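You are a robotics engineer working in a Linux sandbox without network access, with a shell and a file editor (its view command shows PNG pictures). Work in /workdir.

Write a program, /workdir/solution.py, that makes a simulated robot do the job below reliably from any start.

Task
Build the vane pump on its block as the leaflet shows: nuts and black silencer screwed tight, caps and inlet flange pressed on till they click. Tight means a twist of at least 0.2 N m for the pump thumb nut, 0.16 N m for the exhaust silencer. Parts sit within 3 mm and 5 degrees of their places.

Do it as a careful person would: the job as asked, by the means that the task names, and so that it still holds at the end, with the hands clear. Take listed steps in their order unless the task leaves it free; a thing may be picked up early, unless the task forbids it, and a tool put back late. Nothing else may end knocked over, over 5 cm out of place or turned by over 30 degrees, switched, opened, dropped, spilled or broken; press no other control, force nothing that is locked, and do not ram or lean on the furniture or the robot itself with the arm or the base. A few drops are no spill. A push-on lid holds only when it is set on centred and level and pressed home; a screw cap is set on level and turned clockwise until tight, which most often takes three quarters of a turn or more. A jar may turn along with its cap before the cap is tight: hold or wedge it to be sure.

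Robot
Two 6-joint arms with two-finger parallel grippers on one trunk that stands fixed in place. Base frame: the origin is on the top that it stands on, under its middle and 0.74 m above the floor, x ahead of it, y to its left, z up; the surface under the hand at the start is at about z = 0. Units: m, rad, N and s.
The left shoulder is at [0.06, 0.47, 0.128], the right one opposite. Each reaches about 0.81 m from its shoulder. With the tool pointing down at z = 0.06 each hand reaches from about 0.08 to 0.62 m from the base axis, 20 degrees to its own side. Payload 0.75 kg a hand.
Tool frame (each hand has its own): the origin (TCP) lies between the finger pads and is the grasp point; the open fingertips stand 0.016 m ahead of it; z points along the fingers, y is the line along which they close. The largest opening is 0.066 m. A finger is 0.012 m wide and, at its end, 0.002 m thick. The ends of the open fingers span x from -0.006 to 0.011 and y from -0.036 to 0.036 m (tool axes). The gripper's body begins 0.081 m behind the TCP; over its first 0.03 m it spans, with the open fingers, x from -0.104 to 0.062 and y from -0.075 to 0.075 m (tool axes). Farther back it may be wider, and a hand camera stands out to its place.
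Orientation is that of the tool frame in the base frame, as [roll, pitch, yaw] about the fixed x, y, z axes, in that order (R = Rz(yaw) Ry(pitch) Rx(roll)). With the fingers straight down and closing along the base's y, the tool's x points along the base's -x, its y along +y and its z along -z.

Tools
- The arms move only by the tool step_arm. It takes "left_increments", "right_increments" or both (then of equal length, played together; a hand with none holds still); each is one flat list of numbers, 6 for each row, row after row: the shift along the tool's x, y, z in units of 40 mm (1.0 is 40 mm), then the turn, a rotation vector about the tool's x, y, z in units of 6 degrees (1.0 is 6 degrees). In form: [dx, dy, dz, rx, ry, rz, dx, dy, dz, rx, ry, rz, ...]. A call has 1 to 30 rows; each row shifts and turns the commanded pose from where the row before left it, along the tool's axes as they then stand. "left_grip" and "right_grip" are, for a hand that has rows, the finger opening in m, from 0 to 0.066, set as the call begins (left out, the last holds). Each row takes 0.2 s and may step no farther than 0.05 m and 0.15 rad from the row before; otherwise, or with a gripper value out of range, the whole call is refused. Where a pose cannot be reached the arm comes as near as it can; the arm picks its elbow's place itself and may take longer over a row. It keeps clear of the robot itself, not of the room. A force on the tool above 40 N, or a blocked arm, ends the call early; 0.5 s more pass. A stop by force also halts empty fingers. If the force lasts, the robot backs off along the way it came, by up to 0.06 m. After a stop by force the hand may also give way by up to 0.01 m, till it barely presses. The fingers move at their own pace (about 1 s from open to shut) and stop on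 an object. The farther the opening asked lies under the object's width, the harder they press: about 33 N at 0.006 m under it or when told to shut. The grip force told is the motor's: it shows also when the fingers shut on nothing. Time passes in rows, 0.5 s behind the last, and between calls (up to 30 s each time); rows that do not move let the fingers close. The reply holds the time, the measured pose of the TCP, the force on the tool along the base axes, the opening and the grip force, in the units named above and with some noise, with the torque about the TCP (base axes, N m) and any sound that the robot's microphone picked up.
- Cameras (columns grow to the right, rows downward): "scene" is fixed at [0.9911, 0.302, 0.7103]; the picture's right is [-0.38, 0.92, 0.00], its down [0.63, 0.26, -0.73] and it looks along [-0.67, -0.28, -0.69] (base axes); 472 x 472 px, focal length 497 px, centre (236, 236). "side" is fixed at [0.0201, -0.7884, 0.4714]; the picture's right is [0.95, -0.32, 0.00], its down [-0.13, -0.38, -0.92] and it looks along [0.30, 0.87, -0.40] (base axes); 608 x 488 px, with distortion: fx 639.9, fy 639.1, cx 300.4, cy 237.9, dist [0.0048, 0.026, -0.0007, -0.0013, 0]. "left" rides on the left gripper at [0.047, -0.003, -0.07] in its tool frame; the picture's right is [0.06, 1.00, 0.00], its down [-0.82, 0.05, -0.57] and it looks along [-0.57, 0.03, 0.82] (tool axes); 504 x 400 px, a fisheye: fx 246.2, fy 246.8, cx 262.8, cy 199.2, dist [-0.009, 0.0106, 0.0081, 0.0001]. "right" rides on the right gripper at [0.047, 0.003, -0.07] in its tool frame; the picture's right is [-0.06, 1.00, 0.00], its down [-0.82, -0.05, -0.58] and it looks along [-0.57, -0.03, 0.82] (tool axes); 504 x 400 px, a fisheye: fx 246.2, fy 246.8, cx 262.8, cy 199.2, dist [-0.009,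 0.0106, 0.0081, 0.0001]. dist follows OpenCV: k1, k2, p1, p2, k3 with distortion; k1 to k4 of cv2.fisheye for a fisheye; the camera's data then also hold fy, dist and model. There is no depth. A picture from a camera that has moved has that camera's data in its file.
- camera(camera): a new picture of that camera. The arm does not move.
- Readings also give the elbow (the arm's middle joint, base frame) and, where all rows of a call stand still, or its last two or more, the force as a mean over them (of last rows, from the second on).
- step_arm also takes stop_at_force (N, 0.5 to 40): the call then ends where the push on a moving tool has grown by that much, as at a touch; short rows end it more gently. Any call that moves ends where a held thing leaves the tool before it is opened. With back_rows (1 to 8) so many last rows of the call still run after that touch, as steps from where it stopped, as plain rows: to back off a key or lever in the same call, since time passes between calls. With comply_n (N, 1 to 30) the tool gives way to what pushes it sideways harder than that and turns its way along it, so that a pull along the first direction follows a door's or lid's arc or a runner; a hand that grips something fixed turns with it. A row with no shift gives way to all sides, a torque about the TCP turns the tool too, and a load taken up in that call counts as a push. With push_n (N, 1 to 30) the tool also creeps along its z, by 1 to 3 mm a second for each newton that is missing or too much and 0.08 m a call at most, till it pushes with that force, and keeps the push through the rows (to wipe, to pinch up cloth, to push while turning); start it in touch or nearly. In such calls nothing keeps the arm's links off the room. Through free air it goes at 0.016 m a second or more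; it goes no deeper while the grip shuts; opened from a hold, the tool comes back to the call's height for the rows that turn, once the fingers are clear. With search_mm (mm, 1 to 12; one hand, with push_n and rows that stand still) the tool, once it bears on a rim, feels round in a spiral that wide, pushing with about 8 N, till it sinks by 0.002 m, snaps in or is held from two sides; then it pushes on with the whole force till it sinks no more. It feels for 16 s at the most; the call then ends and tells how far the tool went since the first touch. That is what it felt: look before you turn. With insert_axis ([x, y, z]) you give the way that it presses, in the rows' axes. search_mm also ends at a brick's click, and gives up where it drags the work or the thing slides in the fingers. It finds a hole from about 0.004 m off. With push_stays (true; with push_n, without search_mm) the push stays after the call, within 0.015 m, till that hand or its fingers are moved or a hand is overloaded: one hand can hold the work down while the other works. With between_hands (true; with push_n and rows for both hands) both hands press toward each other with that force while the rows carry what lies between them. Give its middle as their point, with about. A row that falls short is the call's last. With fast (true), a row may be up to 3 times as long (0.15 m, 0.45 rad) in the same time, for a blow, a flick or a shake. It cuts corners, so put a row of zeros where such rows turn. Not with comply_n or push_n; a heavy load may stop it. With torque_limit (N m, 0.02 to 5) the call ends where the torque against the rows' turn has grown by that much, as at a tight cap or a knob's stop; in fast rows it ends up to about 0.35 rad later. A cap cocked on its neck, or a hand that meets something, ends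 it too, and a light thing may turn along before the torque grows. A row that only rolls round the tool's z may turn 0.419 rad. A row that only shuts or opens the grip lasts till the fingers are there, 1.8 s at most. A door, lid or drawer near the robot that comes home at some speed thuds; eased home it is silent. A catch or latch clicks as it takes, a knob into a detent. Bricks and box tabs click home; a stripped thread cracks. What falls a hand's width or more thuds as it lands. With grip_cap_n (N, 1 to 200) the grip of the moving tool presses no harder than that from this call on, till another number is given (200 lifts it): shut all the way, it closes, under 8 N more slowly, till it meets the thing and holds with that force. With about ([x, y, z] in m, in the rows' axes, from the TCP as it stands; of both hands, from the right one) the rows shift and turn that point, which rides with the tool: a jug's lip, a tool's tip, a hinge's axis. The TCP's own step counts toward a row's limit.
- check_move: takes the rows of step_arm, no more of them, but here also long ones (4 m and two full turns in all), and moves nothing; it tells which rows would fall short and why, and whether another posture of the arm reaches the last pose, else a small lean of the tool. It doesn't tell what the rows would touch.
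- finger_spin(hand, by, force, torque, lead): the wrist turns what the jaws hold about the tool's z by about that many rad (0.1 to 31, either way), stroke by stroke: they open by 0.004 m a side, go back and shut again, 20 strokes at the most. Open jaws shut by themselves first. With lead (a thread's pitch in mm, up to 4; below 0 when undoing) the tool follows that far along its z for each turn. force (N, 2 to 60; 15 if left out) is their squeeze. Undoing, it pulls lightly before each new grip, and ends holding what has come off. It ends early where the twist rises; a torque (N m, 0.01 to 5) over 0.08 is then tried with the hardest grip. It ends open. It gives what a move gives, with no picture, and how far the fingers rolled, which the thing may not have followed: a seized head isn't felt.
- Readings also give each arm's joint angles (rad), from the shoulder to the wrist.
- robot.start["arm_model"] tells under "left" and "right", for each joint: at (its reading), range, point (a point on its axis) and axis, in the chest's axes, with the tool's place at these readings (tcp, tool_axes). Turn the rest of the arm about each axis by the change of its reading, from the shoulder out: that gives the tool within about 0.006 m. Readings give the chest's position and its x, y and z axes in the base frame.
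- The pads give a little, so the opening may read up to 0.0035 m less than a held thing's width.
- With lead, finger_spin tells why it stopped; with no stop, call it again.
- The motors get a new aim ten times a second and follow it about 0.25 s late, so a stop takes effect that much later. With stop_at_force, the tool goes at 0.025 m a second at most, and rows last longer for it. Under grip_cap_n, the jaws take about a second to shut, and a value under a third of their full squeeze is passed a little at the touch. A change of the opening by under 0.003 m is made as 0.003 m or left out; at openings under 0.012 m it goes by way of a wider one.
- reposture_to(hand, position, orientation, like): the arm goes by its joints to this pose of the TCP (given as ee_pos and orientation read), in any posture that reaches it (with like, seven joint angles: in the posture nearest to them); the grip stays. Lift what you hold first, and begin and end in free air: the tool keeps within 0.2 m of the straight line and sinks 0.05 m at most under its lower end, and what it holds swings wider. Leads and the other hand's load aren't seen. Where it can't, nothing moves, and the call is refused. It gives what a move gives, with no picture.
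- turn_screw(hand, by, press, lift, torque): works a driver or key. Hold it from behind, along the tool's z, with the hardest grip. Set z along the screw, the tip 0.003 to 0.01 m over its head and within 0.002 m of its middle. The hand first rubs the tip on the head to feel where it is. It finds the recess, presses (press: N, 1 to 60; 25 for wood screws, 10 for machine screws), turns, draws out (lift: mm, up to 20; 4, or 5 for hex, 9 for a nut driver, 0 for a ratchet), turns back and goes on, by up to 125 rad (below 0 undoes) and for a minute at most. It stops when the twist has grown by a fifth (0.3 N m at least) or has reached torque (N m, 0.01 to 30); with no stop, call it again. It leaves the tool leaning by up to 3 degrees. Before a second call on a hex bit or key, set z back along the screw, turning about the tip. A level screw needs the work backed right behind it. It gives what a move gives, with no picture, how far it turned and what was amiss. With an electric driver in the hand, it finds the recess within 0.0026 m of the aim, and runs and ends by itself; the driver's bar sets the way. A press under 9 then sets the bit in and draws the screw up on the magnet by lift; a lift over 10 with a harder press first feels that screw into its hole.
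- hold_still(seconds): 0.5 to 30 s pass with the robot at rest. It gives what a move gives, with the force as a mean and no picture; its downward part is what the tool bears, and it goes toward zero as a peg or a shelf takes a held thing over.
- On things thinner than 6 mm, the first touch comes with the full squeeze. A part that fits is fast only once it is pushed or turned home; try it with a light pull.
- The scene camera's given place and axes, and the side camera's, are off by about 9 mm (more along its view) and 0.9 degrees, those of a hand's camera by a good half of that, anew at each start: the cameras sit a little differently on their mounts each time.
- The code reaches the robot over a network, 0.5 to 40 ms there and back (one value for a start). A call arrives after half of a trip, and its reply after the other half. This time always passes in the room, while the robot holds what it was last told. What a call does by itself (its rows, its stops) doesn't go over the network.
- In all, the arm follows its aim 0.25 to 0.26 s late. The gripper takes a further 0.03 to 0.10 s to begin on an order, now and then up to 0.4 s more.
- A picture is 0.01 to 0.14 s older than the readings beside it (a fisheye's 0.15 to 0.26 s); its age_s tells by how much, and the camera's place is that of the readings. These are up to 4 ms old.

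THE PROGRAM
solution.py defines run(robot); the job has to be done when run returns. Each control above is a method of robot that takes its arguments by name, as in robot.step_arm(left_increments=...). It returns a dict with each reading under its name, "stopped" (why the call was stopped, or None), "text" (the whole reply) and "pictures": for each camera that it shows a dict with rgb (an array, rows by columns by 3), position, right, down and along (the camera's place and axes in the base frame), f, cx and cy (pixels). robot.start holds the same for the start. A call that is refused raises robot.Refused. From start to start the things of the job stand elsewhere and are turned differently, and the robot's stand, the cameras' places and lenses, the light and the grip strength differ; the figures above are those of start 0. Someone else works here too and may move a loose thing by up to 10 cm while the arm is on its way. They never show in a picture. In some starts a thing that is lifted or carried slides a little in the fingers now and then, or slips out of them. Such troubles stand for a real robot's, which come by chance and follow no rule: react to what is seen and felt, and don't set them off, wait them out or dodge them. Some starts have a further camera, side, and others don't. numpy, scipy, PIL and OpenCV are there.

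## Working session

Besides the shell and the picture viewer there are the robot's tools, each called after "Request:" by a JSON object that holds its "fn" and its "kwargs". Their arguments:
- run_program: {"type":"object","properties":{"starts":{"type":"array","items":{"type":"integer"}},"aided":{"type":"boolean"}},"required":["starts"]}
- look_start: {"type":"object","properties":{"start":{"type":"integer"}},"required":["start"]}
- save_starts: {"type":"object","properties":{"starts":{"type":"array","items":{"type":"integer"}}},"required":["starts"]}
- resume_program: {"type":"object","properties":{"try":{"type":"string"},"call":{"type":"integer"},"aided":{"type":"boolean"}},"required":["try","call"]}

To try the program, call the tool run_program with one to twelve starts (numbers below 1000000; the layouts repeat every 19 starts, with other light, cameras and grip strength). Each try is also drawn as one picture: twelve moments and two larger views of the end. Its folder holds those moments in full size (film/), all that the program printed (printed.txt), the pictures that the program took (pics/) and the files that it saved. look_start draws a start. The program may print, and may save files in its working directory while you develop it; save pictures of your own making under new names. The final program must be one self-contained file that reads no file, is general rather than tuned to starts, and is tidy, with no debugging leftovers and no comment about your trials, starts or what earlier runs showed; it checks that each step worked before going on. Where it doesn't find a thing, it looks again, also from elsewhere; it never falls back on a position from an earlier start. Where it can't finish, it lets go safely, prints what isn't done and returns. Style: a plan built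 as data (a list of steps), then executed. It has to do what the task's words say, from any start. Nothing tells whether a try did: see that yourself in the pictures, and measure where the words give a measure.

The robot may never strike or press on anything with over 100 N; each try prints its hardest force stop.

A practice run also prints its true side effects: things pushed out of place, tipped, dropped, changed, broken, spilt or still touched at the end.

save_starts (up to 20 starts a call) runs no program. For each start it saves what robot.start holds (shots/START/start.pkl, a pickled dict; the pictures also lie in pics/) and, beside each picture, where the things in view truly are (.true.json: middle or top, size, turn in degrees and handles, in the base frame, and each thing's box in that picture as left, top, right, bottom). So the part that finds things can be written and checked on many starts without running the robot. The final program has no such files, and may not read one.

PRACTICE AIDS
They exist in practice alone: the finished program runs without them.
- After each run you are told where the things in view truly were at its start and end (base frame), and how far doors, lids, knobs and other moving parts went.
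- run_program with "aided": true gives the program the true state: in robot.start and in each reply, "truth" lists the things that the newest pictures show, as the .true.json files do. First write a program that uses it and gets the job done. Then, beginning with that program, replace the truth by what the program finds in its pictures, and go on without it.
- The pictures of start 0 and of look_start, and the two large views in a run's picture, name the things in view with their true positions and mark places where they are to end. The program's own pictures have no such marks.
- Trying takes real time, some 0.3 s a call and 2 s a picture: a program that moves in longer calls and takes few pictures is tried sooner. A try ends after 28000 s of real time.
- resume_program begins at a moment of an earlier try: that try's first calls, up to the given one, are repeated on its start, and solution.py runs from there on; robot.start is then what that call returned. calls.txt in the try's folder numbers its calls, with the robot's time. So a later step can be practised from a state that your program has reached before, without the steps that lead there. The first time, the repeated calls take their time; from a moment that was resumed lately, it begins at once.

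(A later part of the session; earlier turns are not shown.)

```bash
cd /workdir; cat src/j_fasten.py src/k_plan.py
```

```text
class Builder(Fitter):
    """Screws and presses parts on, and carries out the steps of the plan."""
    NOTCH = 7.5 * DEG
    WRIST_FRICTION = 0.07

    def arc(self, arm, kind, tool, axis, but=None):
        """The ends of the turn about the axis, a quarter at most, that the hand has room and reach for."""
        def possible(notches):
            T = swung(tool, axis, notches * self.NOTCH)
            return (strain(arm, T) < 2 and arm.joints(T)[2] > min(arm.joints(tool)[2] - 0.1, 0.8)
                    and self.router.room(T, kind.grips[0].openings[0], but) > 0.003)

        free = set(filter(possible, range(-20, 21)))
        spans = [(first, len(list(takewhile(free.__contains__, range(first - 1, first - 13, -1))))) for first in free]
        first, span = max(spans, key=lambda pair: pair[1] - 0.2 * abs(pair[0] - pair[1] / 2), default=(0, 0))
        return first * self.NOTCH, (first - span) * self.NOTCH

    def swing(self, arm, tool, axis, to, **options):
        """Turn the hand about the axis to this angle, the faster the less the wrist has to go round."""
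        turn = np.clip(0.0045 / (0.0033 + HAND * np.sin(slant(tool))), 0.07, 0.25)
        now = yaw_of(arm.tool() @ inv(tool))
        angles = np.linspace(now, to, int(abs(to - now) / (0.9 * turn)) + 2)[1:]
        arm.follow([arm.joints(swung(tool, axis, angle)) for angle in angles], turn=turn, **options)

    def start_thread(self, step):
        """Set the part on its thread and turn it till it stays down under a light pull."""
        leg, place = self.fetch(step)
        arm = leg.arm
        end = self.bench.block.T @ place
        first, last = self.arc(arm, step.kind, end @ inv(arm.held.T), end[:3, 3])
        trace('arc',first/DEG,last/DEG) #DEV
        for nudge in NUDGES[:8]:
            aim = shift(*nudge) @ place
            end = self.insert(arm, step, swung(aim, aim[:3, 3], first)) @ aim
            self.swing(arm, raised(end, -0.005) @ inv(arm.held.T), end[:3, 3], last, relax=False)
            arm.follow(arm.line(raised(arm.tool(), 0.008), 0.003), relax=False)
            height = (inv(self.sight(arm)) @ arm.part())[2, 3]
            trace('pulled',round((height-step.entry)*1000,1),arm.force) #DEV
            if height < step.entry + 0.0025:
                self.release(leg, step)
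                return
        raise Trouble(f"the {step.kind.name} doesn't catch on its thread")

    def stroke(self, arm, step, tool, axis, first, last):
        """Grip the part and turn it from the first angle to the last. Gives the torque it resists with."""
        self.swing(arm, tool, axis, first)
        self.settle(arm, swung(tool, axis, first), 0.002, 2)
        arm.grip(0, grip_cap_n=step.squeeze)
        trace('shut',arm.gap,arm.squeeze,(arm.tool()-swung(tool,axis,first))[:3,3]*1000) #DEV
        torque, grip = 0, step.kind.grips[0]
        if arm.gap > grip.width - 0.004:
            self.swing(arm, raised(tool, -0.003), axis, last, relax=False)
            torque = -arm.torque if arm.gap > grip.width - 0.004 else 0
            trace('turned',round(-arm.torque,3),arm.force,arm.gap,(arm.tool()-swung(tool,axis,last))[:3,3]*1000) #DEV
            arm.relax()
        arm.grip(grip.openings[0], grip_cap_n=200)
        return torque

    def tighten(self, step, part):
        """Turn the part, stroke by stroke, till it is down and has twice resisted with the step's torque. As the
        pads slip over the knurls the torque rises and falls, so the last strokes end at different angles."""
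        place = self.place(step)
        seat = self.bench.block.T @ place
        options = [(arm, grasp, *self.arc(arm, step.kind, grasp.tool, seat[:3, 3], part))
                   for (arm, _), grasp in self.router.options(part, seat, step.kind.grips, step.steepest).items()]
        if not options:
            raise Trouble(f"no hand can turn the {step.kind.name}")
        arm, grasp, first, last = min(options, key=lambda way: way[1].cost + 1 / (0.01 + way[2] - way[3]))
        trace('tighten',arm.side,round(slant(grasp.tool)/DEG),first/DEG,last/DEG) #DEV
        self.travel(arm, in_reach(arm, raised(swung(grasp.tool, seat[:3, 3], first), 0.035)), grasp.grip.openings[0])
        heights, firm = [], 0
        while firm < 2 and (len(heights) < 4 or heights[-1] < heights[-4] - 0.0005):
            view, block = self.block_view(arm, part)
            fit = self.locate(view, Thing(step.kind, at_height(seat, part.T[2, 3])), 0.0006)
            trace('height',round(fit.score,2),round(fit.share,2),twist(inv(seat)@fit.T)*SC,note('height',fit.seen,[(fit.shape,fit.T)])) #DEV
            part.T = fit.T if fit.score > 0.4 else part.T
            heights.append(part.T[2, 3] - seat[2, 3])
            end = raised(block @ place, heights[-1])
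            tool = end @ inv(seat) @ grasp.tool
            if len(heights) == 1:
                self.move(arm, swung(tool, end[:3, 3], first), 0.006)
            for short in range(4):
                if firm < 2:
                    stop = last + short * self.NOTCH * (heights[-1] < 0.002) * (first - last > 0.7)
                    firm += self.stroke(arm, step, tool, end[:3, 3], first, stop) > step.torque + self.WRIST_FRICTION
        self.withdraw(arm)
        part.T = (self.inspect(arm, step) or part).T
        return firm == 2

    def screw(self, step):
        """Start the part on its thread, run it down and tighten it."""
        if not self.on_place(step, step.drop + 0.003):
            self.start_thread(step)
        part = self.on_place(step, step.drop + 0.003)
        if not part or not self.tighten(step, part):
            raise Trouble(f"the {step.kind.name} doesn't get tight")
        self.accept(step)

    def press(self, step):
        """Set the part on, and push on its top with the fingertips, a little harder each time, till it clicks."""
        leg, place = self.fetch(step)
        arm, arm.sounds = leg.arm, ""
        end = self.insert(arm, step, place) @ raised(place, -step.drop)
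        tool = end @ inv(arm.held.T)
        self.let_go(arm, leg.give.gap)
        arm.grip(leg.give.grip.width - 0.011)
        tool = tips_on(apply(end, (0, 0, step.kind.height)), tool)
        self.settle(arm, raised(tool, step.drop + 0.004), 0.001, 2)
        for depth in np.arange(0, 0.021, 0.004):
            if arm.clicked() or not arm.follow(arm.line(raised(tool, -depth), 0.003), relax=False):
                break
            trace('pressed',depth,arm.sounds,arm.force,(arm.tool()-tool)[:3,3]*1000) #DEV
        arm.relax()
        self.withdraw(arm)
        arm.grip(FULL_GAP)
        self.look_after(arm, step)
        if not arm.clicked():
            raise Trouble(f"the {step.kind.name} didn't click")
        self.accept(step, step.drop + 0.003)

    def recover(self, step):
        """After trouble: have both hands empty and in free air, and know where the part is."""
        self.router.barred = [bar for bar in self.router.barred if bar[-1] < np.inf]
        for arm in self.arms:
            if arm.held and arm.grips():
                self.shelve(arm)
            elif arm.held:
                lost, near, arm.held = arm.held, arm.part()[:3, 3], None
                arm.grip(lost.grip.openings[1])
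                self.rise(arm)
                seat = self.bench.block.T @ self.place(step)
                if lost.kind is step.kind and norm((near - seat[:3, 3])[:2]) < 0.03:
                    self.look_after(arm, step)
                else:
                    self.seek(lost.kind, near)
            self.rise(arm)

    def carry_out(self, step, attempts=6):
        for attempt in range(attempts):
            try:
                if attempt:
                    self.recover(step)
                return step.action(self, step)
            except (Trouble, self.robot.Refused) as trouble:
                print(f"{step}: {trouble}")
                trace('TROUBLE',trouble) #DEV
        raise Trouble(f"{step} failed {attempts} times")

    def finish(self):
        """Leave nothing in the hands, and take them clear of the work."""
        for arm in self.arms:
            with suppress(Trouble, self.robot.Refused):
                if arm.held and arm.grips():
                    self.shelve(arm)
            with suppress(Trouble, self.robot.Refused):
                self.park(arm)


# ---------------------------------------------------------------- the plan (mm, degrees, N, N m)

class Step:
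    """Build a part in by an action. Its foot ends at `place` in the frame of the `host`, and first meets
    something at the height `entry`. The hand lowers it to `drop` above its place, at a slant of `steepest`
    at most. A screwed part is tight at `torque`, and is turned with the grip force `squeeze`."""

    def __init__(self, action, kind, place, entry, host=None, drop=0, steepest=40, torque=None, squeeze=200):
        self.action, self.kind, self.host, self.steepest = action, kind, host, steepest
        self.place, self.entry, self.drop = shift(*np.multiply(place, MM)), entry * MM, drop * MM
        self.torque, self.squeeze = torque, squeeze

    def __str__(self):
        return f"{self.action.__name__} the {self.kind.name}"


PLAN = [
    Step(Builder.stack, TALL_ROTOR, (PAD_X, SHAFT_Y, 34), SHAFT_TOP),
    Step(Builder.stack, TALL_STATOR, (PAD_X, 0, 34), SHAFT_TOP),
    Step(Builder.slot, BROWN_VANE, (14.6, 0, 0), 64, TALL_ROTOR, drop=11.5, steepest=20),
    Step(Builder.slot, BROWN_VANE, (-14.6, 0, 0), 64, TALL_ROTOR, drop=11.5, steepest=20),
    Step(Builder.stack, DIVIDING_PLATE, (PAD_X, 0, 64), SHAFT_TOP),
    Step(Builder.stack, SHORT_ROTOR, (PAD_X, SHAFT_Y, 74), SHAFT_TOP),
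    Step(Builder.stack, SHORT_STATOR, (PAD_X, 0, 74), SHAFT_TOP),
    Step(Builder.slot, BLACK_VANE, (14.6, 0, 0), 94, SHORT_ROTOR, drop=10.5, steepest=20),
    Step(Builder.slot, BLACK_VANE, (-14.6, 0, 0), 94, SHORT_ROTOR, drop=10.5, steepest=20),
    Step(Builder.stack, END_PLATE, (PAD_X, 0, 94), SHAFT_TOP),
    Step(Builder.screw, NUT, (PAD_X, -STUD_Y, 106.3), STUD_TOP, drop=7, steepest=10, torque=0.2),
    Step(Builder.screw, NUT, (PAD_X, STUD_Y, 106.3), STUD_TOP, drop=7, steepest=10, torque=0.2),
    Step(Builder.screw, SILENCER, (PORT_X, -PORT_Y, 31.7), 37, drop=5.3, steepest=10, torque=0.16, squeeze=24),
    Step(Builder.press, SHAFT_CAP, (PAD_X, SHAFT_Y, 109), SHAFT_TOP, drop=5, steepest=20),
    Step(Builder.press, BALLAST_CAP, (PORT_X, 0, 31.7), 42.8, drop=5, steepest=20),
    Step(Builder.press, FLANGE, (PORT_X, PORT_Y, 31.7), 42.8, drop=5, steepest=20),
]


def run(robot):
    robot=ROBOT[0]=Counting(robot) #DEV
    builder, left = Builder(robot), list(PLAN)
    try:
        builder.survey()
        while left:
            checkpoint(builder,robot); trace('=====',len(PLAN)-len(left),left[0],robot.t) #DEV
            builder.carry_out(left[0])
            del left[0]
    except (Trouble, robot.Refused) as trouble:
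        print(f"Stopped: {trouble}")
    builder.finish()
    print("Not done: " + "; ".join(map(str, left)) if left else "The pump is built.")
```

```bash
cd /workdir; cat src/h_work.py src/f_bench.py
```

```text
# ---------------------------------------------------------------- moving and looking

PARKED = (0.3, 0.45, 0.3, 0, 0)
SURVEY = [(0.3, 0.42, 0.28, 0, 0), (0.36, 0.42, 0.28, 10, 30), (0.3, 0.17, 0.28, 0, 28), (0.28, 0.17, 0.27, 0, 0),
          (0.28, 0.14, 0.27, -45, 0), (0.24, 0.17, 0.28, -90, 25), (0.24, 0.22, 0.27, -90, 0),
          (0.25, 0.24, 0.28, -170, 10), (0.27, 0.33, 0.27, 160, 0), (0.3, 0.42, 0.28, -90, 0)]
CLOSE_UPS = [(45, 10), (0, 0), (0, 30), (-45, 10), (-90, 20), (-135, 10)]
ALL_SIDES = [(0, 10), (-60, 15), (60, 15), (-120, 10), (120, 10), (180, 0), (0, 35), (-30, 35), (30, 35)]
ASLANT, PLUMB = (-0.3, 0, 0.954), (0, 0, 1)


def own_side(arm, x, y, z, yaw, pitch):
    """A pose given for the left hand, for either hand."""
    side = -arm.chain.sign
    return shift(x, side * y, z) @ lean(side * yaw, pitch)


def looking_at(arm, point, R, distance, along=ASLANT):
    """The pose of the tool, turned like R, whose camera has the point this far off along this line."""
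    return shift(*(point - R[:3, :3] @ (arm.mount[:3, 3] + distance * np.array(along)))) @ R


def between(a, b):
    count = int(np.abs(b - a).max() / 0.06) + 1
    return [a + (b - a) * share for share in np.arange(1, count + 1) / count]


class Explorer:
    """Moves the arms clear of things, and learns from their cameras where everything is."""

    def __init__(self, robot):
        self.robot = robot
        self.arms = [Arm(robot, "left"), Arm(robot, "right")]
        self.bench = self.router = self.calibration = None

    def go(self, arm, path, **options):
        """Follow these joint angles. The joints' friction alone can stop a move, so one stop is forgiven."""
        if not arm.follow(path, **options):
            arm.check_grip()
            nearest = int(np.argmin(norm(np.array(path) - arm.q)))
            if not arm.follow(path[nearest:], **{**options, "stride": 0.02}):
                raise Trouble(f"the {arm.side} arm was stopped: {arm.stopped}")

    def move(self, arm, T, step=0.012, **options):
        self.go(arm, arm.line(T, step), **options)

    def clear(self, arm, path):
        """The least gap to other things along these joint angles."""
        least = Solid.FAR
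        for q in path if self.bench else ():
            tool = arm.tool(q)
            least = min(least, self.router.room(tool, arm.gap))
            if arm.held:
                least = min(least, self.bench.room(arm.held.kind.solid, tool @ arm.held.T))
        return least

    def way(self, arm, T):
        """Joint angles that lead up from here, over and down to T."""
        ways = []
        for height, by_home in ((CRUISE, 0), (0.24, 0), (0.3, 0), (CRUISE, 1), (0.3, 1)):
            ends = (arm.tool(), T)
            start, end = (in_reach(arm, at_height(E, height)) if E[2, 3] < height else E for E in ends)
            stops = [arm.joints(E) for E in (start, *[own_side(arm, *PARKED)] * by_home, end)]
            over = [q for a, b in zip(stops, stops[1:]) for q in between(a, b)]
            ways.append((self.clear(arm, over), column(arm, ends[0], start) + over + column(arm, T, end)[-2::-1]))
            if ways[-1][0] > 0.015:
                break
        return max(ways, key=lambda way: way[0])[1] + [arm.joints(T)]

    def rise(self, arm):
        """Lift the hand straight up into free air."""
        path = column(arm, arm.tool(), at_height(arm.tool(), CRUISE - 0.01))
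        if path:
            self.go(arm, path)

    def park(self, arm):
        T = own_side(arm, *PARKED)
        if norm(arm.tool()[:3, 3] - T[:3, 3]) > 0.04:
            self.go(arm, self.way(arm, T))

    def make_way(self, arm):
        self.park(self.arms[1 - self.arms.index(arm)])

    def travel(self, arm, T, grip=None):
        """Bring the tool to T, with the other arm out of the way."""
        self.make_way(arm)
        if grip and self.bench and self.router.room(arm.tool(), grip) < 0.008:
            self.rise(arm)
        self.go(arm, self.way(arm, T), grip=grip)

    def shoot(self, arm, T):
        self.travel(arm, T, FULL_GAP)
        return arm, arm.q, arm.picture()

    def tour(self, higher=0):
        return [self.shoot(arm, raised(own_side(arm, *place), higher)) for arm in self.arms for place in SURVEY]

    def close_ups(self):
        middle = apply(self.bench.block.T, (0, 0, 0.03))
        poses = [(arm, looking_at(arm, middle, lean(-arm.chain.sign * yaw, pitch), 0.24))
                 for arm in self.arms[::-1] for yaw, pitch in CLOSE_UPS]
        return [self.shoot(arm, T) for arm, T in poses
                if strain(arm, T) < 1 and self.router.room(T, FULL_GAP) > 0.019]

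    def find_block(self, shots):
        """A first calibration, from the pictures in which the block is plain to see. Tells whether it is."""
        sightings = []
        for arm, q, picture in shots:
            view = arm.view(picture, q)
            for _, T in Chart(view, (0.3, 0), 0.9, 0.004).matches(BLOCK.shape[:5], np.eye(4), 2 * np.pi, 2):
                fit = best_fit(view, BLOCK.shape, T, table_spread(T, 0.008, 0.012, 0.05, 0.05), 3)
                if fit.score > 0.45 and fit.share > 0.4:
                    sightings.append((arm, q, view, fit))
        best = max((fit for *_, fit in sightings), key=lambda fit: fit.support, default=None)
        sightings = [(*where, fit) for *where, fit in sightings
                     if (np.abs(twist(inv(best.T) @ fit.T)) < [0.06] * 3 + [0.25] * 3).all()]
        if len({arm for arm, *_ in sightings}) < 2:
            return False
        self.calibration = Calibration(self.arms, shift(*best.T[:2, 3]) @ turn_z(yaw_of(best.T)))
        self.calibration.solve(sightings, 8)
        return True

    def calibrate(self, shots):
        sightings = []
        for arm, q, picture in shots:
            view = arm.view(picture, q)
            fit = best_fit(view, BLOCK.shape, self.calibration.block, self.calibration.doubt(arm, q), 3, (8, 4, 2, 2))
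            if fit.score > 0.45 and fit.share > 0.25:
                sightings.append((arm, q, view, fit))
        self.calibration.solve(sightings)
        self.bench = Bench(self.calibration.block)
        self.router = Router(self.bench, self.arms)
        views = [arm.view(picture, q) for arm, q, picture in shots]
        self.bench.find_leaflet(views)
        trace('calibrated',len(sightings),twist(self.calibration.block)*SC,[a.errors[:6]*57.3 for a in self.arms]) #DEV
        return views

    def survey(self):
        """Look over the whole table: calibrate the arms on the block, and find the parts."""
        for arm in self.arms:
            arm.restart()
        for higher in (0, -0.04, 0.04):
            shots = self.tour(higher)
            for arm in self.arms:
                arm.find_mount([picture for owner, _, picture in shots if owner is arm][::4])
            if self.find_block(shots):
                break
        else:
            raise Trouble("the block wasn't found")
        self.calibrate(shots)
        views = self.calibrate(shots + self.close_ups())
        for kind in SCATTERED:
            fit = self.bench.search(views, kind)
            if fit.score:
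                self.bench.loose.append(Thing(kind, fit.T))
                self.bench.loose[-1].score=fit.score #DEV
        trace('found',[(p.kind.name,round(getattr(p,'score',0),2)) for p in self.bench.loose[4:]]) #DEV

    def look(self, arm):
        return arm.view(arm.picture())

    def refit(self, view, part, along):
        """Fit a part anew near where it was. Tells whether it is there. The plates and the lying
        silencer look much the same end for end, so from near by they are tried both ways round."""
        kind, seen = part.kind, self.bench.screened(view, part.kind, part.T, part)
        upright = abs(part.T[2, 2]) > 0.9
        turn = 12 * along if kind.period or not upright else 0.001
        ways = [part.T]
        if kind.period > np.pi:
            ways.append(part.T @ turn_z(np.pi))
        elif kind is SILENCER and not upright:
            ways.append(swung(part.T, part.middle(), np.pi))
        fits = [best_fit(seen, kind.shape, T, table_spread(T, along, 0.002, 0.008, turn), 5) for T in ways]
        fit = fits[-1] if fits[-1].support > 1.15 * fits[0].support + 2 else fits[0]
        trace('refit',part.kind.name,round(fit.score,2),round(fit.share,2),twist(inv(part.T)@fit.T)*SC,note('refit',seen,[(part.kind.shape,fit.T)])) #DEV
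        if fit.score < (0.33 if tint_fits(seen, kind, fit.T) else 0.55) or abs(fit.T[2, 3] - part.T[2, 3]) > 0.005:
            return False
        part.T = fit.T
        return True

    def viewpoints(self, arm, point, distance, turns, along=ASLANT):
        """Poses, turned by these yaws and pitches, from which the hand's camera can look at a point."""
        for yaw, pitch in turns:
            T = looking_at(arm, point, lean(-arm.chain.sign * yaw, pitch), distance, along)
            if strain(arm, T) < 1.5 and self.router.room(T, FULL_GAP) > 0.015:
                yield T

    def views_of(self, point, *distances):
        """Views of a point from all round, by the nearer arm first."""
        for distance, arm in product(distances, sorted(self.arms, key=lambda arm: norm(arm.chain.shoulder - point))):
            for T in self.viewpoints(arm, point, distance, ALL_SIDES):
                self.travel(arm, T, FULL_GAP)
                yield self.look(arm)

    def confirm(self, part):
        """Look closely at what seems to be a part, and take it as a loose one if it is."""
        self.bench.loose.append(part)
        views = list(islice(self.views_of(part.middle(), 0.17, 0.22, 0.28), 3))
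        fit = self.bench.identify(views, part) if views else Fit(part.T)
        trace('confirm',part.kind.name,len(views),round(fit.score,2),round(fit.support),Thing(part.kind,fit.T).middle()*1000,fit.T[2,:3],[note('confirm',self.bench.screened(v,part.kind,fit.T,part),[(part.kind.shape,fit.T)]) for v in views]) #DEV
        self.bench.loose.remove(part)
        if (fit.score < 0.5 or self.bench.taken(apply(fit.T, [part.kind.solid.middle]))
                or np.mean([tint_fits(view, part.kind, fit.T) for view in views]) < 0.5):
            self.bench.ruled_out.append(part)
            return False
        part.T = fit.T
        self.bench.loose.append(part)
        return True

    def seek(self, kind, near=None):
        """Find a part of this kind: round about where it was, then anywhere."""
        def batches():
            nearby = self.views_of(near * [1, 1, 0], 0.28) if near is not None else iter(())
            yield from iter(lambda: list(islice(nearby, 2)), [])
            yield [arm.view(picture, q) for arm, q, picture in self.tour() + self.close_ups()]

        views, self.bench.ruled_out = [], []
        for batch in batches():
            views = batch + views
            for _ in range(2):
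                fit = self.bench.search(views, kind, fallen=True)
                trace('seek',kind.name,len(views),round(fit.score,2),fit.score and Thing(kind,fit.T).middle()*1000,[note('seek',v,[(kind.shape,fit.T)] if fit.score else []) for v in batch[:2]]) #DEV
                if not fit.score:
                    break
                if self.confirm(Thing(kind, fit.T)):
                    return self.bench.loose[-1]
        raise Trouble(f"no {kind.name} was found")

    def seek_again(self, part):
        self.bench.loose.remove(part)
        self.seek(part.kind, part.middle())


class Thing:
    """Something of a kind that stands at T, or is held there with a grip."""

    def __init__(self, kind, T, grip=None):
        self.kind, self.T, self.grip = kind, T, grip

    def middle(self):
        return apply(self.T, self.kind.solid.middle)


def tint_fits(view, kind, T, height=0):
    """Whether the picture has the kind's colour where such a thing, from this height up, would stand."""
    points = apply(T, kind.solid.points[kind.solid.points[:, 2] >= height])
    points = points[view.sees(points, 0)]
    if len(points) < 3:
        return False
    mask = np.zeros(view.rgb.shape[:2], np.uint8)
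    cv2.fillConvexPoly(mask, cv2.convexHull(view.project(points).round().astype(np.int32)), 1)
    inner = cv2.erode(mask, np.ones((3, 3), np.uint8))
    around = cv2.dilate(mask, np.ones((21, 21), np.uint8)) > cv2.dilate(mask, np.ones((7, 7), np.uint8))
    own, table = (np.percentile(view.image[where], share, 0) + 10
                  for where, share in (((inner if inner.any() else mask) > 0, 50), (around, 60)))
    red, green, blue = np.log(own / table)
    tint = np.array([red - green, blue - green, (red + green + blue) / 3])
    return (tint > kind.tint[0]).all() and (tint < kind.tint[1]).all()


def weigh(views, kind, T, along, up, tilt, turn):
    """Fit a part to all views at once. Each view scores on its own, as its camera may be a little off."""
    T = fit_shape(views, kind.shape, T, table_spread(T, along, up, tilt, turn), (8, 5, 3, 2)).T
    doubt = table_spread(T, 0.0012, 0.0006, 0.005, 0.01)
    fits = [fit_shape([view], kind.shape, T, doubt, (2, 2)) for view in views[:5]]
    return Fit(T, np.mean([fit.score for fit in fits]), sum(fit.support for fit in fits))


def merit(fit):
    return fit.score ** 3 * fit.support


class Bench:
    """What is known of the table: fixtures, loose parts, and parts that are built in."""

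    def __init__(self, block):
        self.block = Thing(BLOCK, block)
        self.fixtures = [self.block, Thing(BACK_WALL, block), Thing(GREASE_BOX, block), Thing(TRUNK, np.eye(4)),
                         *[Thing(ARM_FOOT, shift(SHOULDER[0], side * SHOULDER[1])) for side in (1, -1)]]
        self.loose = [Thing(kind, block @ shift(RACK_X * MM, y * MM, RACK_FOOT * MM)) for kind, y in RACKED]
        self.built, self.ruled_out = [], []

    def things(self, but=None):
        return [thing for thing in self.fixtures + self.loose + self.built if thing is not but]

    def build_in(self, part):
        """Plates and stators become part of the block's shape, which then has more edges to go by."""
        if part.kind.period > np.pi:
            T = inv(self.block.T) @ part.T
            self.block.kind = Kind("block", self.block.kind.shape + [prism.placed(T) for prism in part.kind.shape])
        else:
            self.built.append(part)

    def room(self, solid, T, but=None):
        """The least gap between a solid at T and the things on the table."""
        back = inv(T)
        return min(solid.apart(thing.kind.solid, back @ thing.T) for thing in self.things(but))

    def taken(self, points, but=None):
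        return any(thing.kind.solid.distance(apply(inv(thing.T), points)) < 0 for thing in self.things(but))

    def floor(self, point):
        """The height of what lies under a point: the table, the rack or the block."""
        local = apply(inv(self.block.T), point)
        return max([0, *(prism.z1 for prism in self.block.kind.shape if prism.solid and prism.z1 < local[2] + 0.003
                         and (Prism.DIRECTIONS @ local[:2] < prism.support).all())])

    def screened(self, view, kind, T, but=None):
        """The view, knowing of the things that may hide something of this kind at T."""
        view, eye = copy.copy(view), view.T[:3, 3]
        way = apply(T, kind.solid.middle) - eye
        for thing in self.things(but):
            share = np.clip((thing.middle() - eye) @ way / (way @ way), 0, 1)
            if norm(eye + share * way - thing.middle()) < thing.kind.solid.radius + share * kind.solid.radius:
                view.screens = view.screens + bodies(thing.kind.shape, thing.T)
        return view

    def showing(self, views, kind, T, but=None):
        """The views, nearest first, in which most of such a thing would show."""
        near = sorted((view for view in views if norm(view.T[:3, 3] - T[:3, 3]) < SIGHT),
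                      key=lambda view: norm(view.T[:3, 3] - T[:3, 3]))
        screened = (self.screened(view, kind, T, but) for view in near)
        return [view for view in screened if Edges(view, kind.shape, T, 1).share > 0.6]

    def judge(self, views, kind, T, leaning):
        """How well the views bear out a thing of this kind near T: its height, colour and edges."""
        views = self.showing(views, kind, T)[:8]
        free = weigh(views, kind, T, 0.01, 0.01, 0.2 if leaning else 0.005, 0.06) if views else None
        if (not views or abs(free.T[2, 3] - T[2, 3]) > (0.02 if leaning else 0.006)
                or self.taken(apply(free.T, [kind.solid.middle]))
                or np.mean([tint_fits(view, kind, free.T) for view in views[:4]]) < 0.5):
            return Fit(T)
        if not leaning:
            free.T = fit_shape(views, kind.shape, T, table_spread(T, 0.01, 0.0005, 0.005, 0.06), (3, 2), free.T).T
        return free

    def lifted(self, view, kind, T, highest):
        """T, slid toward the camera till it lies on the known things and not in them; None if that is too far."""
        ray = view.T[:3, 3] - T[:3, 3]
        places = (shift(*ray * rise / ray[2]) @ T for rise in np.arange(0, highest + MM, 0.003))
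        return next((T for T in places if self.room(kind.solid, T) > (-0.003 if highest else -0.008)), None)

    def candidates(self, view, kind, rest, highest, leaning):
        """Places in a view that look like a part lying this way, on the table or on something low."""
        if view.chart is None:
            foot = view.on_level(view.centre - (0, 0.3 * view.focal[1]), 0)
            view.chart = Chart(view, view.T[:3, 3] + np.clip(foot - view.T[:3, 3], -0.2, 0.2),
                               np.clip(2 * view.T[2, 3], 0.3, 0.7), np.clip(view.T[2, 3] / 150, 0.001, 0.0022))
        upright = abs(rest[2, 2]) > 0.9
        turns = [0, 180] if kind.period > np.pi else [0] if upright else [0, 90, 180, 270]
        doubts = (0.005, 0.005, 0.2, 0.15) if leaning else (0.005, 0.001, 0.005, 0.15)
        matches = view.chart.matches(kind.shape, rest, kind.period if upright else 2 * np.pi, 40)
        places = (self.lifted(view, kind, T, highest) for _, T in matches if tint_fits(view, kind, T))
        places = (T for T in places if T is not None and self.showing([view], kind, T)
                  and not any(thing.kind is kind and norm(thing.middle() - Thing(kind, T).middle()) < 0.012
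                              for thing in self.ruled_out))
        for place in islice(places, 6 if highest else 4):
            seen = self.screened(view, kind, place)
            for turn in (turn_z(turn * DEG) for turn in turns):
                T = place @ (turn if leaning else inv(rest) @ turn @ rest)
                fit = fit_shape([seen], kind.shape, T, table_spread(T, *doubts), (7, 4, 2))
                if fit.score > 0.4 and tint_fits(seen, kind, fit.T):
                    yield fit.T

    def search(self, views, kind, fallen=False):
        """The best fit of a further part of this kind. A fallen one may lie any way, and on other things."""
        best = Fit(None)
        ways = [(rest, False) for rest in kind.rests] + [(rest, True) for rest in kind.leans]
        for view, (rest, leaning) in product(views, ways if fallen else ways[:1]):
            fits = [self.judge(views, kind, T, leaning)
                    for T in self.candidates(view, kind, rest, 0.04 * fallen, leaning)]
            best = max([best, *(fit for fit in fits if fit.score > (0.42 if fallen else 0.5))], key=merit)
            if best.score > 0.68:
                break
        return best

    def identify(self, views, part):
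        """How a part lies, from close views: of all ways to rest on a level, else at any height and slant."""
        kind, middle = part.kind, part.middle()
        views = [self.screened(view, kind, part.T, part) for view in views]
        ways = [turn_z(yaw) @ rest for rest in kind.rests
                for yaw in np.arange(0, (kind.period or 0.1) if abs(rest[2, 2]) > 0.9 else 6.28, 20 * DEG)]
        best = max((weigh(views, kind, shift(*middle[:2], level) @ T, 0.005, 0.0006, 0.005, 0.2)
                    for T in ways for level in {0, self.floor(middle)}), key=merit)
        if best.score < 0.72:
            ways = [shift(*middle - apply(T, kind.solid.middle)) @ T for T in ways] + [part.T, part.T @ turn_z(np.pi)]
            free = max((weigh(views, kind, T, 0.005, 0.005, 0.25, 0.2) for T in ways), key=merit)
            best = free if merit(free) > 1.5 * merit(best) else best
        return best

    def find_leaflet(self, views):
        """Fit the leaflet's stand, which faces the robot from behind the block."""
        views = sorted(views, key=lambda view: -view.sees(apply(self.block.T @ shift(0.2), LEAFLET.solid.points)).sum())
        guesses = [self.block.T @ shift(0.21, y) for y in np.arange(-0.2, 0.21, 0.025)]
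        fits = [fit_shape(views[:5], LEAFLET.shape, T, table_spread(T, 0.03, 0.001, 0.003, 0.08), (20, 12, 6, 3))
                for T in guesses]
        self.fixtures.append(Thing(LEAFLET, max(fits, key=lambda fit: fit.support).T))
```

```bash
cd /workdir; cat src/i_fit.py
```

```text
# ---------------------------------------------------------------- handling the parts

NUDGES = [(0, 0), (0, 0), *[(r * MM * np.cos(a), r * MM * np.sin(a))
                            for r, count in ((1.2, 6), (2.2, 8)) for a in np.arange(count) * 2 * np.pi * 5 / count]]
PLAY = np.array([0.9, 0.9, 0]) * MM
Doubt = namedtuple("Doubt", "aside down swing tries")
SLID = [Doubt(0.0005, 0.0005, 0.008, 1), Doubt(0.0007, 0.004, 0.02, 4)]
SHIFTED = [Doubt(0.003, 0.003, 0.008, 4)]
SWUNG = [Doubt(0.002, 0.003, 0.08, 6), Doubt(0.002, 0.003, 0.3, 10)]


def squared(part):
    """A held part's pose in the tool's frame, once the closing pads have centred it and lined it up."""
    T, flat = part.T, part.grip.endwise or part.kind.period and len(part.grip.sides) <= 2
    middle = apply(T, part.grip.middle)
    across = np.eye(3)[np.argmax(np.abs(T[1, :3]))] * T[1, :3] if flat else T[1, :3] * [1, 1, 0]
    return pose(middle * [1, 0, 1], turn_between(T[:3, :3] @ unit(across), (0, 1, 0))) @ shift(*-middle) @ T


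def encloses(part, thing, prism):
    """Whether a round part sits over this slim prism of a thing."""
    middle = apply(thing.T, (*prism.outline[:, :2].mean(0), 0))
    return not part.kind.period and np.ptp(prism.outline[:, 1]) < 0.015 and norm((middle - part.T[:3, 3])[:2]) < 0.004


class Handler(Explorer):
    """Picks parts up, keeps an eye on them in the hand and sets them down."""

    def settle(self, arm, T, within, tries=3, about=np.eye(4)):
        """Move to T while the tool's point `about` is too far off. Tells how far off it stays."""
        for left in range(tries, -1, -1):
            miss = (arm.tool() @ about - T @ about)[:3, 3]
            if norm(miss * [1, 1, 0.5]) < within or not left:
                trace('settle',tries-left,miss*1000) #DEV
                return miss
            self.move(arm, T)

    def take(self, part, leg):
        """Look at a part twice on the way down to it, grip it and lift it."""
        arm, kind, planned = leg.arm, part.kind, part.T
        G = inv(planned) @ leg.take.tool
        clear = apply(planned, kind.solid.points)[:, 2].max() - apply(leg.take.tool, PAD[:3, 3])[2] + 0.018
        self.travel(arm, in_reach(arm, raised(backed(leg.take.tool, clear), 0.04)), leg.take.gap)
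        for along in (0.004, 0.002):
            if not self.refit(self.look(arm), part, along):
                self.seek_again(part)
                raise Moved(f"the {kind.name} has been moved")
            change = twist(inv(planned) @ part.T)
            if norm(change[:3]) > 0.008 or norm(change[3:]) > 8 * DEG:
                raise Moved(f"the {kind.name} has been moved")
            if along > 0.003:
                self.move(arm, in_reach(arm, backed(part.T @ G, clear)))
        self.move(arm, backed(part.T @ G, 0.008), 0.008)
        if self.settle(arm, part.T @ G, 0.001)[2] > 0.005:
            raise Trouble(f"the fingers met something beside the {kind.name}")
        if apply(part.T, kind.solid.points)[:, 2].max() - tips(part.T @ G)[:, 2].min() < 0.0045:
            arm.follow(arm.line(raised(part.T @ G, -0.005), 0.002), relax=False)
        self.bench.loose.remove(part)
        arm.held = Thing(kind, inv(arm.tool()) @ part.T, leg.take.grip)
        arm.grip(0)
        arm.check_grip()
        self.move(arm, in_reach(arm, raised(arm.tool(), 0.03)), 0.006)
        self.see_held(arm, self.look(arm), SHIFTED, SWUNG)

    def see_held(self, arm, view, likely=SLID, unlikely=SHIFTED + SWUNG):
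        """Fit the held part anew: it may have moved between the pads. Seen edge-on, it shows too
        little to tell the unlikely ways from edges behind it."""
        arm.check_grip()
        tool, kind, grip, guess = arm.tool(), arm.held.kind, arm.held.grip, squared(arm.held)
        seen = copy.copy(view)
        seen.screens = bodies(fingers(round(grip.width / MM) + 2.6), tool)
        seen = self.bench.screened(seen, kind, tool @ guess)
        to_own = adjoint(inv(guess) @ PAD @ turn_y(np.arctan2(-tool[2, 0], -tool[2, 2])))
        fit = Fit(tool @ guess, support=-np.inf)
        for aside, down, swing, tries in likely if grip.edge_on else likely + unlikely:
            doubt = to_own @ np.diag(np.array([aside, 0.0004, down, 0.008, swing, 0.012]) ** 2) @ to_own.T
            reaches = (14, 8, 4, 2, 2) if tries > 1 else (3, 2, 2)
            further = best_fit(seen, grip.edge_on or kind.shape, tool @ guess, doubt, tries, reaches)
            if further.support > 1.08 * fit.support + 0.7:
                fit = further
        trace('held',round(arm.gap*1000,1),round(fit.support,1),round(fit.score,2),round(fit.share,2),twist(inv(PAD)@inv(tool)@fit.T@inv(arm.held.T)@PAD)*SC,note('held',seen,[(kind.shape,fit.T)])) #DEV
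        arm.held.T = inv(tool) @ fit.T if fit.score > 0.35 and fit.share > 0.15 else guess

    def see_swung(self, arm):
        """Fit a held vane that has met something. Pictures from three places are merged, so that
        it stands out against the lightest of their backgrounds."""
        start, pictures = raised(arm.tool(), 0.004), []
        for aside in (0.011, -0.011, 0):
            self.move(arm, start @ shift(y=aside))
            pictures.append(arm.picture())
        merged = np.max([picture["rgb"] for picture in pictures], 0)
        self.see_held(arm, arm.view({**pictures[-1], "rgb": merged}), SLID + SHIFTED + SWUNG, [])

    def let_go(self, arm, gap):
        """Stop pushing, open the fingers and lift them clear. Gives the part as it was left."""
        arm.relax()
        part, arm.held = Thing(arm.held.kind, arm.part()), None
        arm.grip(gap)
        self.withdraw(arm)
        return part

    def withdraw(self, arm):
        self.move(arm, raised(arm.tool(), 0.012), 0.004)
        self.move(arm, in_reach(arm, raised(arm.tool(), 0.035)))

    def standing(self, arm, T):
        """The tool's pose that stands the held part at T, or as near above it as the fingertips allow."""
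        tool = T @ inv(arm.held.T)
        return raised(tool, max(0.0015 - lowest(hand(round(arm.held.grip.openings[0] / MM)), tool), 0))

    def set_down(self, arm, T, gap):
        """Stand the held part on the table at T."""
        self.travel(arm, in_reach(arm, raised(self.standing(arm, T), 0.02)))
        self.see_held(arm, self.look(arm))
        self.move(arm, raised(self.standing(arm, T), 0.006))
        self.move(arm, raised(self.standing(arm, T), -0.003), 0.003, relax=False)
        part = self.let_go(arm, gap)
        part.T = shift(*(part.T - T)[:2, 3]) @ T
        self.bench.loose.append(part)

    def shelve(self, arm):
        """Set the held part on a free spot of the table, away from where it is now: in a way that it
        can rest, else just as it hangs in the fingers."""
        part = Thing(arm.held.kind, arm.part())
        self.rise(arm)
        turns = range(0, 360, round(part.kind.period / DEG) or 20)
        for rests in (part.kind.rests, [part.kind.rest(DOWN @ shift(*-arm.held.T[:3, 3]) @ arm.held.T)]):
            spots = [T @ turn_z(yaw * DEG) for T in self.router.stops(part, rests) for yaw in turns
                     if norm((T - part.T)[:2, 3]) > 0.1]
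            tools = [(T, self.standing(arm, T)) for T in spots if slant(T @ inv(arm.held.T)) < 65 * DEG]
            ways = sorted(((strain(arm, tool) + 8 * tool[2, 1] ** 2, T, tool) for T, tool in tools), key=itemgetter(0))
            ways = [(cost, T, self.router.grasp(arm, arm.held.grip, tool)) for cost, T, tool in ways[:40]]
            for cost, T, grasp in sorted(ways, key=lambda way: way[0] + way[2].cost):
                if cost + grasp.cost < np.inf and arm.allows(self.way(arm, grasp.tool)):
                    return self.set_down(arm, T, grasp.gap)
        raise Trouble(f"there is no room to set the {part.kind.name} down")

    def plan_leg(self, kind, target, steepest):
        """The part to move next on the way to having one of this kind at the target, and its leg."""
        for _ in range(20):
            parts = [part for part in self.bench.loose if part.kind is kind] or [self.seek(kind)]
            for part in self.bench.loose:
                part.T = raised(part.T, max(-lowest(part.kind.solid, part.T), 0))
            part = min(parts, key=lambda part: norm(part.T[:3, 3] - target[:3, 3]))
            legs = self.router.route(part, target, steepest)
            part, leg = (part, legs[0]) if legs else self.router.unblock(part)
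            if leg is None:
                self.seek_again(part)
                break
            trace('route',part.kind.name,[f"{l.arm.side} {slant(l.take.tool)/DEG:.0f}/{slant(l.give.tool)/DEG:.0f} ({l.take.cost:.1f},{l.give.cost:.1f}) {l.target[:2,3]}" for l in legs] if legs else ('LIFT',leg.arm.side,round(slant(leg.take.tool)/DEG),round(leg.take.cost,1),leg.take.grip.width,leg.take.gap)) #DEV
            self.make_way(leg.arm)
            refused = [(leg.arm, grasp.tool, np.inf) for grasp in (leg.take, leg.give)
                       if grasp and not leg.arm.allows(self.way(leg.arm, grasp.tool))]
            if not refused:
                return part, leg
            self.router.barred += refused
        raise Trouble(f"no hand can get at the {kind.name}")

    def bring(self, kind, target, steepest):
        """Get a part into the hand that will take it to the target. Gives the leg and the part's end pose."""
        for _ in range(9):
            part, leg = self.plan_leg(kind, target, steepest)
            end = leg.give and leg.give.tool @ inv(leg.take.tool) @ part.T
            try:
                self.take(part, leg)
            except Moved:
                trace('MOVED') #DEV
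                continue
            except Trouble:
                self.router.barred.append((leg.arm, leg.take.tool, 1.0))
                raise
            if leg.target is target:
                return leg, end
            if leg.give:
                self.set_down(leg.arm, end, leg.give.gap)
            else:
                self.shelve(leg.arm)
        raise Trouble(f"the {kind.name} couldn't be brought")


class Fitter(Handler):
    """Builds the parts in. Places are reckoned from the block, as the working hand's camera sees it."""

    def see_block(self, arm, view, part):
        """The block's pose as this arm finds it, in a view that shows the part before it."""
        block = self.bench.block
        seen = self.bench.screened(view, block.kind, block.T, block)
        seen.screens = seen.screens + bodies(part.kind.shape, part.T)
        fit = best_fit(seen, block.kind.shape, block.T, self.calibration.doubt(arm, arm.q), 2, (9, 5, 3, 2, 2))
        trace('block',round(fit.score,2),round(fit.support),twist(inv(block.T@shift(0.03,0,0.1))@fit.T@shift(0.03,0,0.1))*SC,note('block',seen,[(block.kind.shape,fit.T)])) #DEV
        return fit.T if fit.score > 0.3 else block.T

    def sight(self, arm):
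        view = self.look(arm)
        self.see_held(arm, view)
        return self.see_block(arm, view, Thing(arm.held.kind, arm.part()))

    def place(self, step):
        """The step's place in the block's frame."""
        host = next((thing for thing in self.bench.built if thing.kind is step.host), self.bench.block)
        return inv(self.bench.block.T) @ host.T @ step.place

    def fetch(self, step):
        """Get the step's part in hand. Gives the leg, and the part's pose at release in the block's frame."""
        leg, end = self.bring(step.kind, self.bench.block.T @ raised(self.place(step), step.drop), step.steepest)
        return leg, inv(self.bench.block.T) @ end

    def lower(self, arm, T, entry):
        """Lower the held part, in short steps near the entry's height, to a little below T or till it is held up."""
        goal = z = arm.part()[2, 3]
        while goal > T[2, 3] - 0.005 and z - goal < 0.0045:
            goal = max(goal - (0.003 if goal > entry - 0.01 else 0.008), T[2, 3] - 0.005)
            if not arm.follow(arm.line(at_height(T, goal) @ inv(arm.held.T), 0.003), relax=False):
                break
            z = arm.part()[2, 3]
            trace('lower',round(goal*1000),(arm.part()-at_height(T,goal))[:3,3]*1000,arm.force) #DEV

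    def insert(self, arm, step, place, again=False):
        """Lower the held part to its place, lifting it and shifting it a little when it catches.
        A vane is lifted above the shaft, which else hides it from the camera."""
        def over(block, z):
            return block @ at_height(place, z) @ inv(arm.held.T)

        hover = step.entry + 0.004
        for count, nudge in enumerate(NUDGES):
            if step.host or not count:
                lookout = SHAFT_TOP * MM if step.host else hover + 0.012
                self.travel(arm, in_reach(arm, over(self.bench.block.T, lookout)))
                if count or again:
                    self.see_swung(arm)
                block = self.sight(arm)
                if self.router.room(over(self.bench.block.T, place[2, 3]), arm.held.grip.width) < -0.001:
                    raise Trouble(f"the {step.kind.name} has slid too far in the fingers")
                self.move(arm, over(block, hover + 0.004), 0.008)
                self.settle(arm, over(block, hover), 0.001, 2, arm.held.T)
            aim = self.sight(arm) @ shift(*nudge)
            self.settle(arm, over(aim, hover), 0.0008, 2, arm.held.T)
            self.lower(arm, aim @ place, step.entry)
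            block = self.sight(arm)
            now = inv(block) @ arm.part()
            trace('INSERTED',twist(inv(place)@now)*SC) #DEV
            if now[2, 3] - place[2, 3] < 0.003:
                return block
            hover = hover if step.host else now[2, 3] + 0.004
            self.move(arm, over(block, hover), 0.003)
        raise Trouble(f"the {step.kind.name} won't go in")

    def block_view(self, arm, part):
        """A new view, its camera placed by what it shows of the block; and the block as the arm finds it."""
        view = self.look(arm)
        block = self.see_block(arm, view, part)
        back = self.bench.block.T @ inv(block)
        view.T, view.screens = back @ view.T, [moved(screen, back) for screen in view.screens]
        return view, block

    def locate(self, view, part, along, sunk=False):
        """Fit a part on the block anew. Of one that is sunk into others, only the top shows."""
        level = part.T[2, 3] + (part.kind.height + 0.004 if sunk else 0.004)
        view, shape = copy.copy(view), part.kind.top if sunk else part.kind.shape
        for thing in (thing for thing in self.bench.built + [self.bench.block] if thing is not part):
            higher = [prism for prism in thing.kind.shape
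                      if thing.T[2, 3] + prism.z1 > level and not encloses(part, thing, prism)]
            view.screens = view.screens + bodies(higher, thing.T)
        to_own = adjoint(shift(z=part.kind.height / 2))
        doubt = np.r_[along, along, 0.002, 8 * along, 8 * along, 0.04 if part.kind.period else 0.001]
        fit = best_fit(view, shape, part.T, to_own @ np.diag(doubt ** 2) @ to_own.T, 3, (8, 4, 2, 2))
        fit.seen,fit.shape=view,shape #DEV
        return fit

    def inspect(self, arm, step):
        """The step's part, if the camera finds it in its place or, after further looks, caught above it."""
        kind, seat, sunk = step.kind, self.bench.block.T @ self.place(step), step.host is not None
        top = apply(seat, (0, 0, kind.height))
        others = (self.viewpoints(arm, top, 0.17, [(yaw, 0) for yaw, _ in ALL_SIDES], PLUMB) if sunk
                  else self.viewpoints(arm, top, 0.17, ALL_SIDES))
        heights = np.arange(seat[2, 3], seat[2, 3] + MM if sunk else step.entry + 0.004, 0.005)
        merits, part = np.zeros(len(heights)), None
        for T in (None, *islice(others, 2)):
            if T is not None:
                self.travel(arm, T, FULL_GAP)
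            view, _ = self.block_view(arm, Thing(kind, seat))
            fits = [self.locate(view, Thing(kind, at_height(seat, z)), 0.001, sunk) for z in heights]
            merits += [fit.support * fit.score * (1.3 if fit is fits[0] else 1) for fit in fits]
            fit = fits[np.argmax(merits)]
            trace('inspect',step.kind.name,round(fit.score,2),round(fit.share,2),round(fit.support),twist(inv(seat)@fit.T)*SC,np.round([f.support*f.score for f in fits],1),tint_fits(fit.seen,step.kind,fit.T,kind.height-MM),note('sits',fit.seen,[(fit.shape,fit.T)])) #DEV
            if sunk and fit.share > 0.55 and tint_fits(view, kind, fit.T, kind.height - MM):
                fit.T = at_height(fit.T, seat[2, 3])
            elif sunk or fit.share < 0.2:
                continue
            if fit.score > 0.4:
                self.follow_rotor(view, seat)
                part = Thing(kind, fit.T)
                if fit.T[2, 3] < seat[2, 3] + 0.003:
                    break
        return part

    def follow_rotor(self, view, seat):
        """A rotor has play on its shaft: see how the one beside this seat stands now."""
        for rotor in self.bench.built:
            if rotor.kind in (TALL_ROTOR, SHORT_ROTOR) and (np.abs(rotor.T - seat)[:3, 3] < (0.02, 0.02, 0.005)).all():
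                fit = self.locate(view, rotor, 0.0005, True)
                trace('rotor',round(fit.score,2),twist(inv(self.bench.block.T)@fit.T)*SC,true_yaws()) #DEV
                if fit.score > 0.4:
                    rotor.T = at_height(fit.T, rotor.T[2, 3])

    def on_place(self, step, height=0.003):
        """The loose part that lies on the step's place, or up to this much above it."""
        seat = self.bench.block.T @ self.place(step)
        for part in self.bench.loose:
            miss = twist(inv(seat) @ part.T)
            if (part.kind is step.kind and norm(miss[:2]) < 0.003 and miss[2] < height
                    and norm([*miss[3:5], wrap(miss[5], part.kind.period) if part.kind.period else 0]) < 5 * DEG):
                return part

    def accept(self, step, height=0.003):
        """Count the step's part as built in, if it lies in its place."""
        part = self.on_place(step, height)
        if part is None:
            raise Trouble(f"the {step.kind.name} isn't in its place")
        self.bench.loose.remove(part)
        seat = self.bench.block.T @ self.place(step)
        part.T = shift(*seat[:3, 3] + np.clip((part.T - seat)[:3, 3], -PLAY, PLAY)) @ turn_z(yaw_of(part.T))
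        self.bench.build_in(part)

    def release(self, leg, step):
        """Let go of the part on its place, and see where it stays."""
        self.let_go(leg.arm, leg.give.gap)
        self.look_after(leg.arm, step)

    def look_after(self, arm, step):
        """Look for the step's part on its place, else round about; from now on it counts as loose."""
        part = self.inspect(arm, step)
        if part is None:
            self.seek(step.kind, (self.bench.block.T @ self.place(step))[:3, 3])
        else:
            self.bench.loose.append(part)

    def straighten(self, arm, block, place):
        """A vane turns its rotor on the shaft. Draw it back, past the middle by the play in the slot. The second
        vane first turns the rotor to and fro, as the first one may have landed askew."""
        def aside():
            return (inv(block) @ arm.part())[1, 3] - SHAFT_Y * MM

        def draw(goal):
            T = shift(place[0, 3], SHAFT_Y * MM + goal, place[2, 3] - 0.003)
            T = block @ T @ turn_z(np.pi * round(yaw_of(place) / np.pi)) @ inv(arm.held.T)
            for _ in range(3):
                if abs(aside() - goal) > 0.0005:
                    self.move(arm, T)
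                    trace('drawn',round(goal*1000,2),round(aside()*1000,2)) #DEV

        trace('aside',round(aside()*1000,2),true_yaws()) #DEV
        if any(thing.kind is arm.held.kind for thing in self.bench.built):
            draw(0.002)
            draw(-0.002)
        draw(-np.clip(0.5 * aside(), -0.0007, 0.0007))

    def wedged(self, arm, gap):
        """Let the held vane drop home, and shut the fingers again: if they find it still there, it is held anew."""
        arm.relax()
        T = arm.part()
        arm.grip(gap)
        self.move(arm, raised(arm.tool(), 0.004))
        arm.grip(0)
        arm.held.T = inv(arm.tool()) @ T
        trace('pinch',round(arm.gap*1000,1),true_yaws()) #DEV
        return arm.grips()

    def slot(self, step):
        """Lower a vane into its slot, and again if it wedges there."""
        if not self.on_place(step):
            leg, place = self.fetch(step)
            arm = leg.arm
            for count in range(3):
                self.straighten(arm, self.insert(arm, step, place, again=count > 0), place)
                if not self.wedged(arm, leg.give.gap):
                    break
            else:
                raise Trouble(f"the {step.kind.name} wedges in its slot")
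            arm.held = None
            self.withdraw(arm)
            arm.grip(leg.give.gap)
            self.look_after(arm, step)
        self.accept(step)

    def stack(self, step):
        """Lower the part over the shaft and the studs."""
        if not self.on_place(step):
            leg, place = self.fetch(step)
            self.insert(leg.arm, step, place)
            self.release(leg, step)
        self.accept(step)
```

```bash
cd /workdir; cat dev/sheet.py; ls runs/061_start341/pics | wc -l; ls runs/061_start341/pics | sed -n '1,6p'; ls runs/061_start341; awk '{print $4}' runs/061_start341/calls.txt | sort | uniq -c
```

```text
import sys,glob,cv2,numpy as np,os
run,a,b=sys.argv[1],int(sys.argv[2]),int(sys.argv[3]); cols=int(sys.argv[4]) if len(sys.argv)>4 else 5
crop=[int(x) for x in sys.argv[5].split(',')] if len(sys.argv)>5 else None; sc=float(sys.argv[6]) if len(sys.argv)>6 else 0.6
fs=sorted((int(os.path.basename(f).split('_')[0]),f) for f in glob.glob(f'/workdir/runs/{run}/pics/*.png'))
ims=[]
for n,f in fs:
    if a<=n<=b:
        im=cv2.imread(f)
        if crop: im=im[crop[1]:crop[3],crop[0]:crop[2]]
        im=cv2.resize(im,None,fx=sc,fy=sc,interpolation=cv2.INTER_AREA if sc<1 else cv2.INTER_CUBIC)
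        cv2.putText(im,os.path.basename(f)[:-4],(3,14),0,0.5,(0,0,255),1); ims.append(im)
while len(ims)%cols: ims.append(ims[0]*0)
cv2.imwrite('/workdir/v/a.png',np.vstack([np.hstack(ims[i:i+cols]) for i in range(0,len(ims),cols)]))
706
000_left.json
000_left.png
000_right.json
000_right.png
000_scene.json
000_scene.png
calls.txt
film
film.png
pics
printed.txt
solution.py
    349 camera
     34 check_move
      3 reposture_to
   1117 step_arm
```

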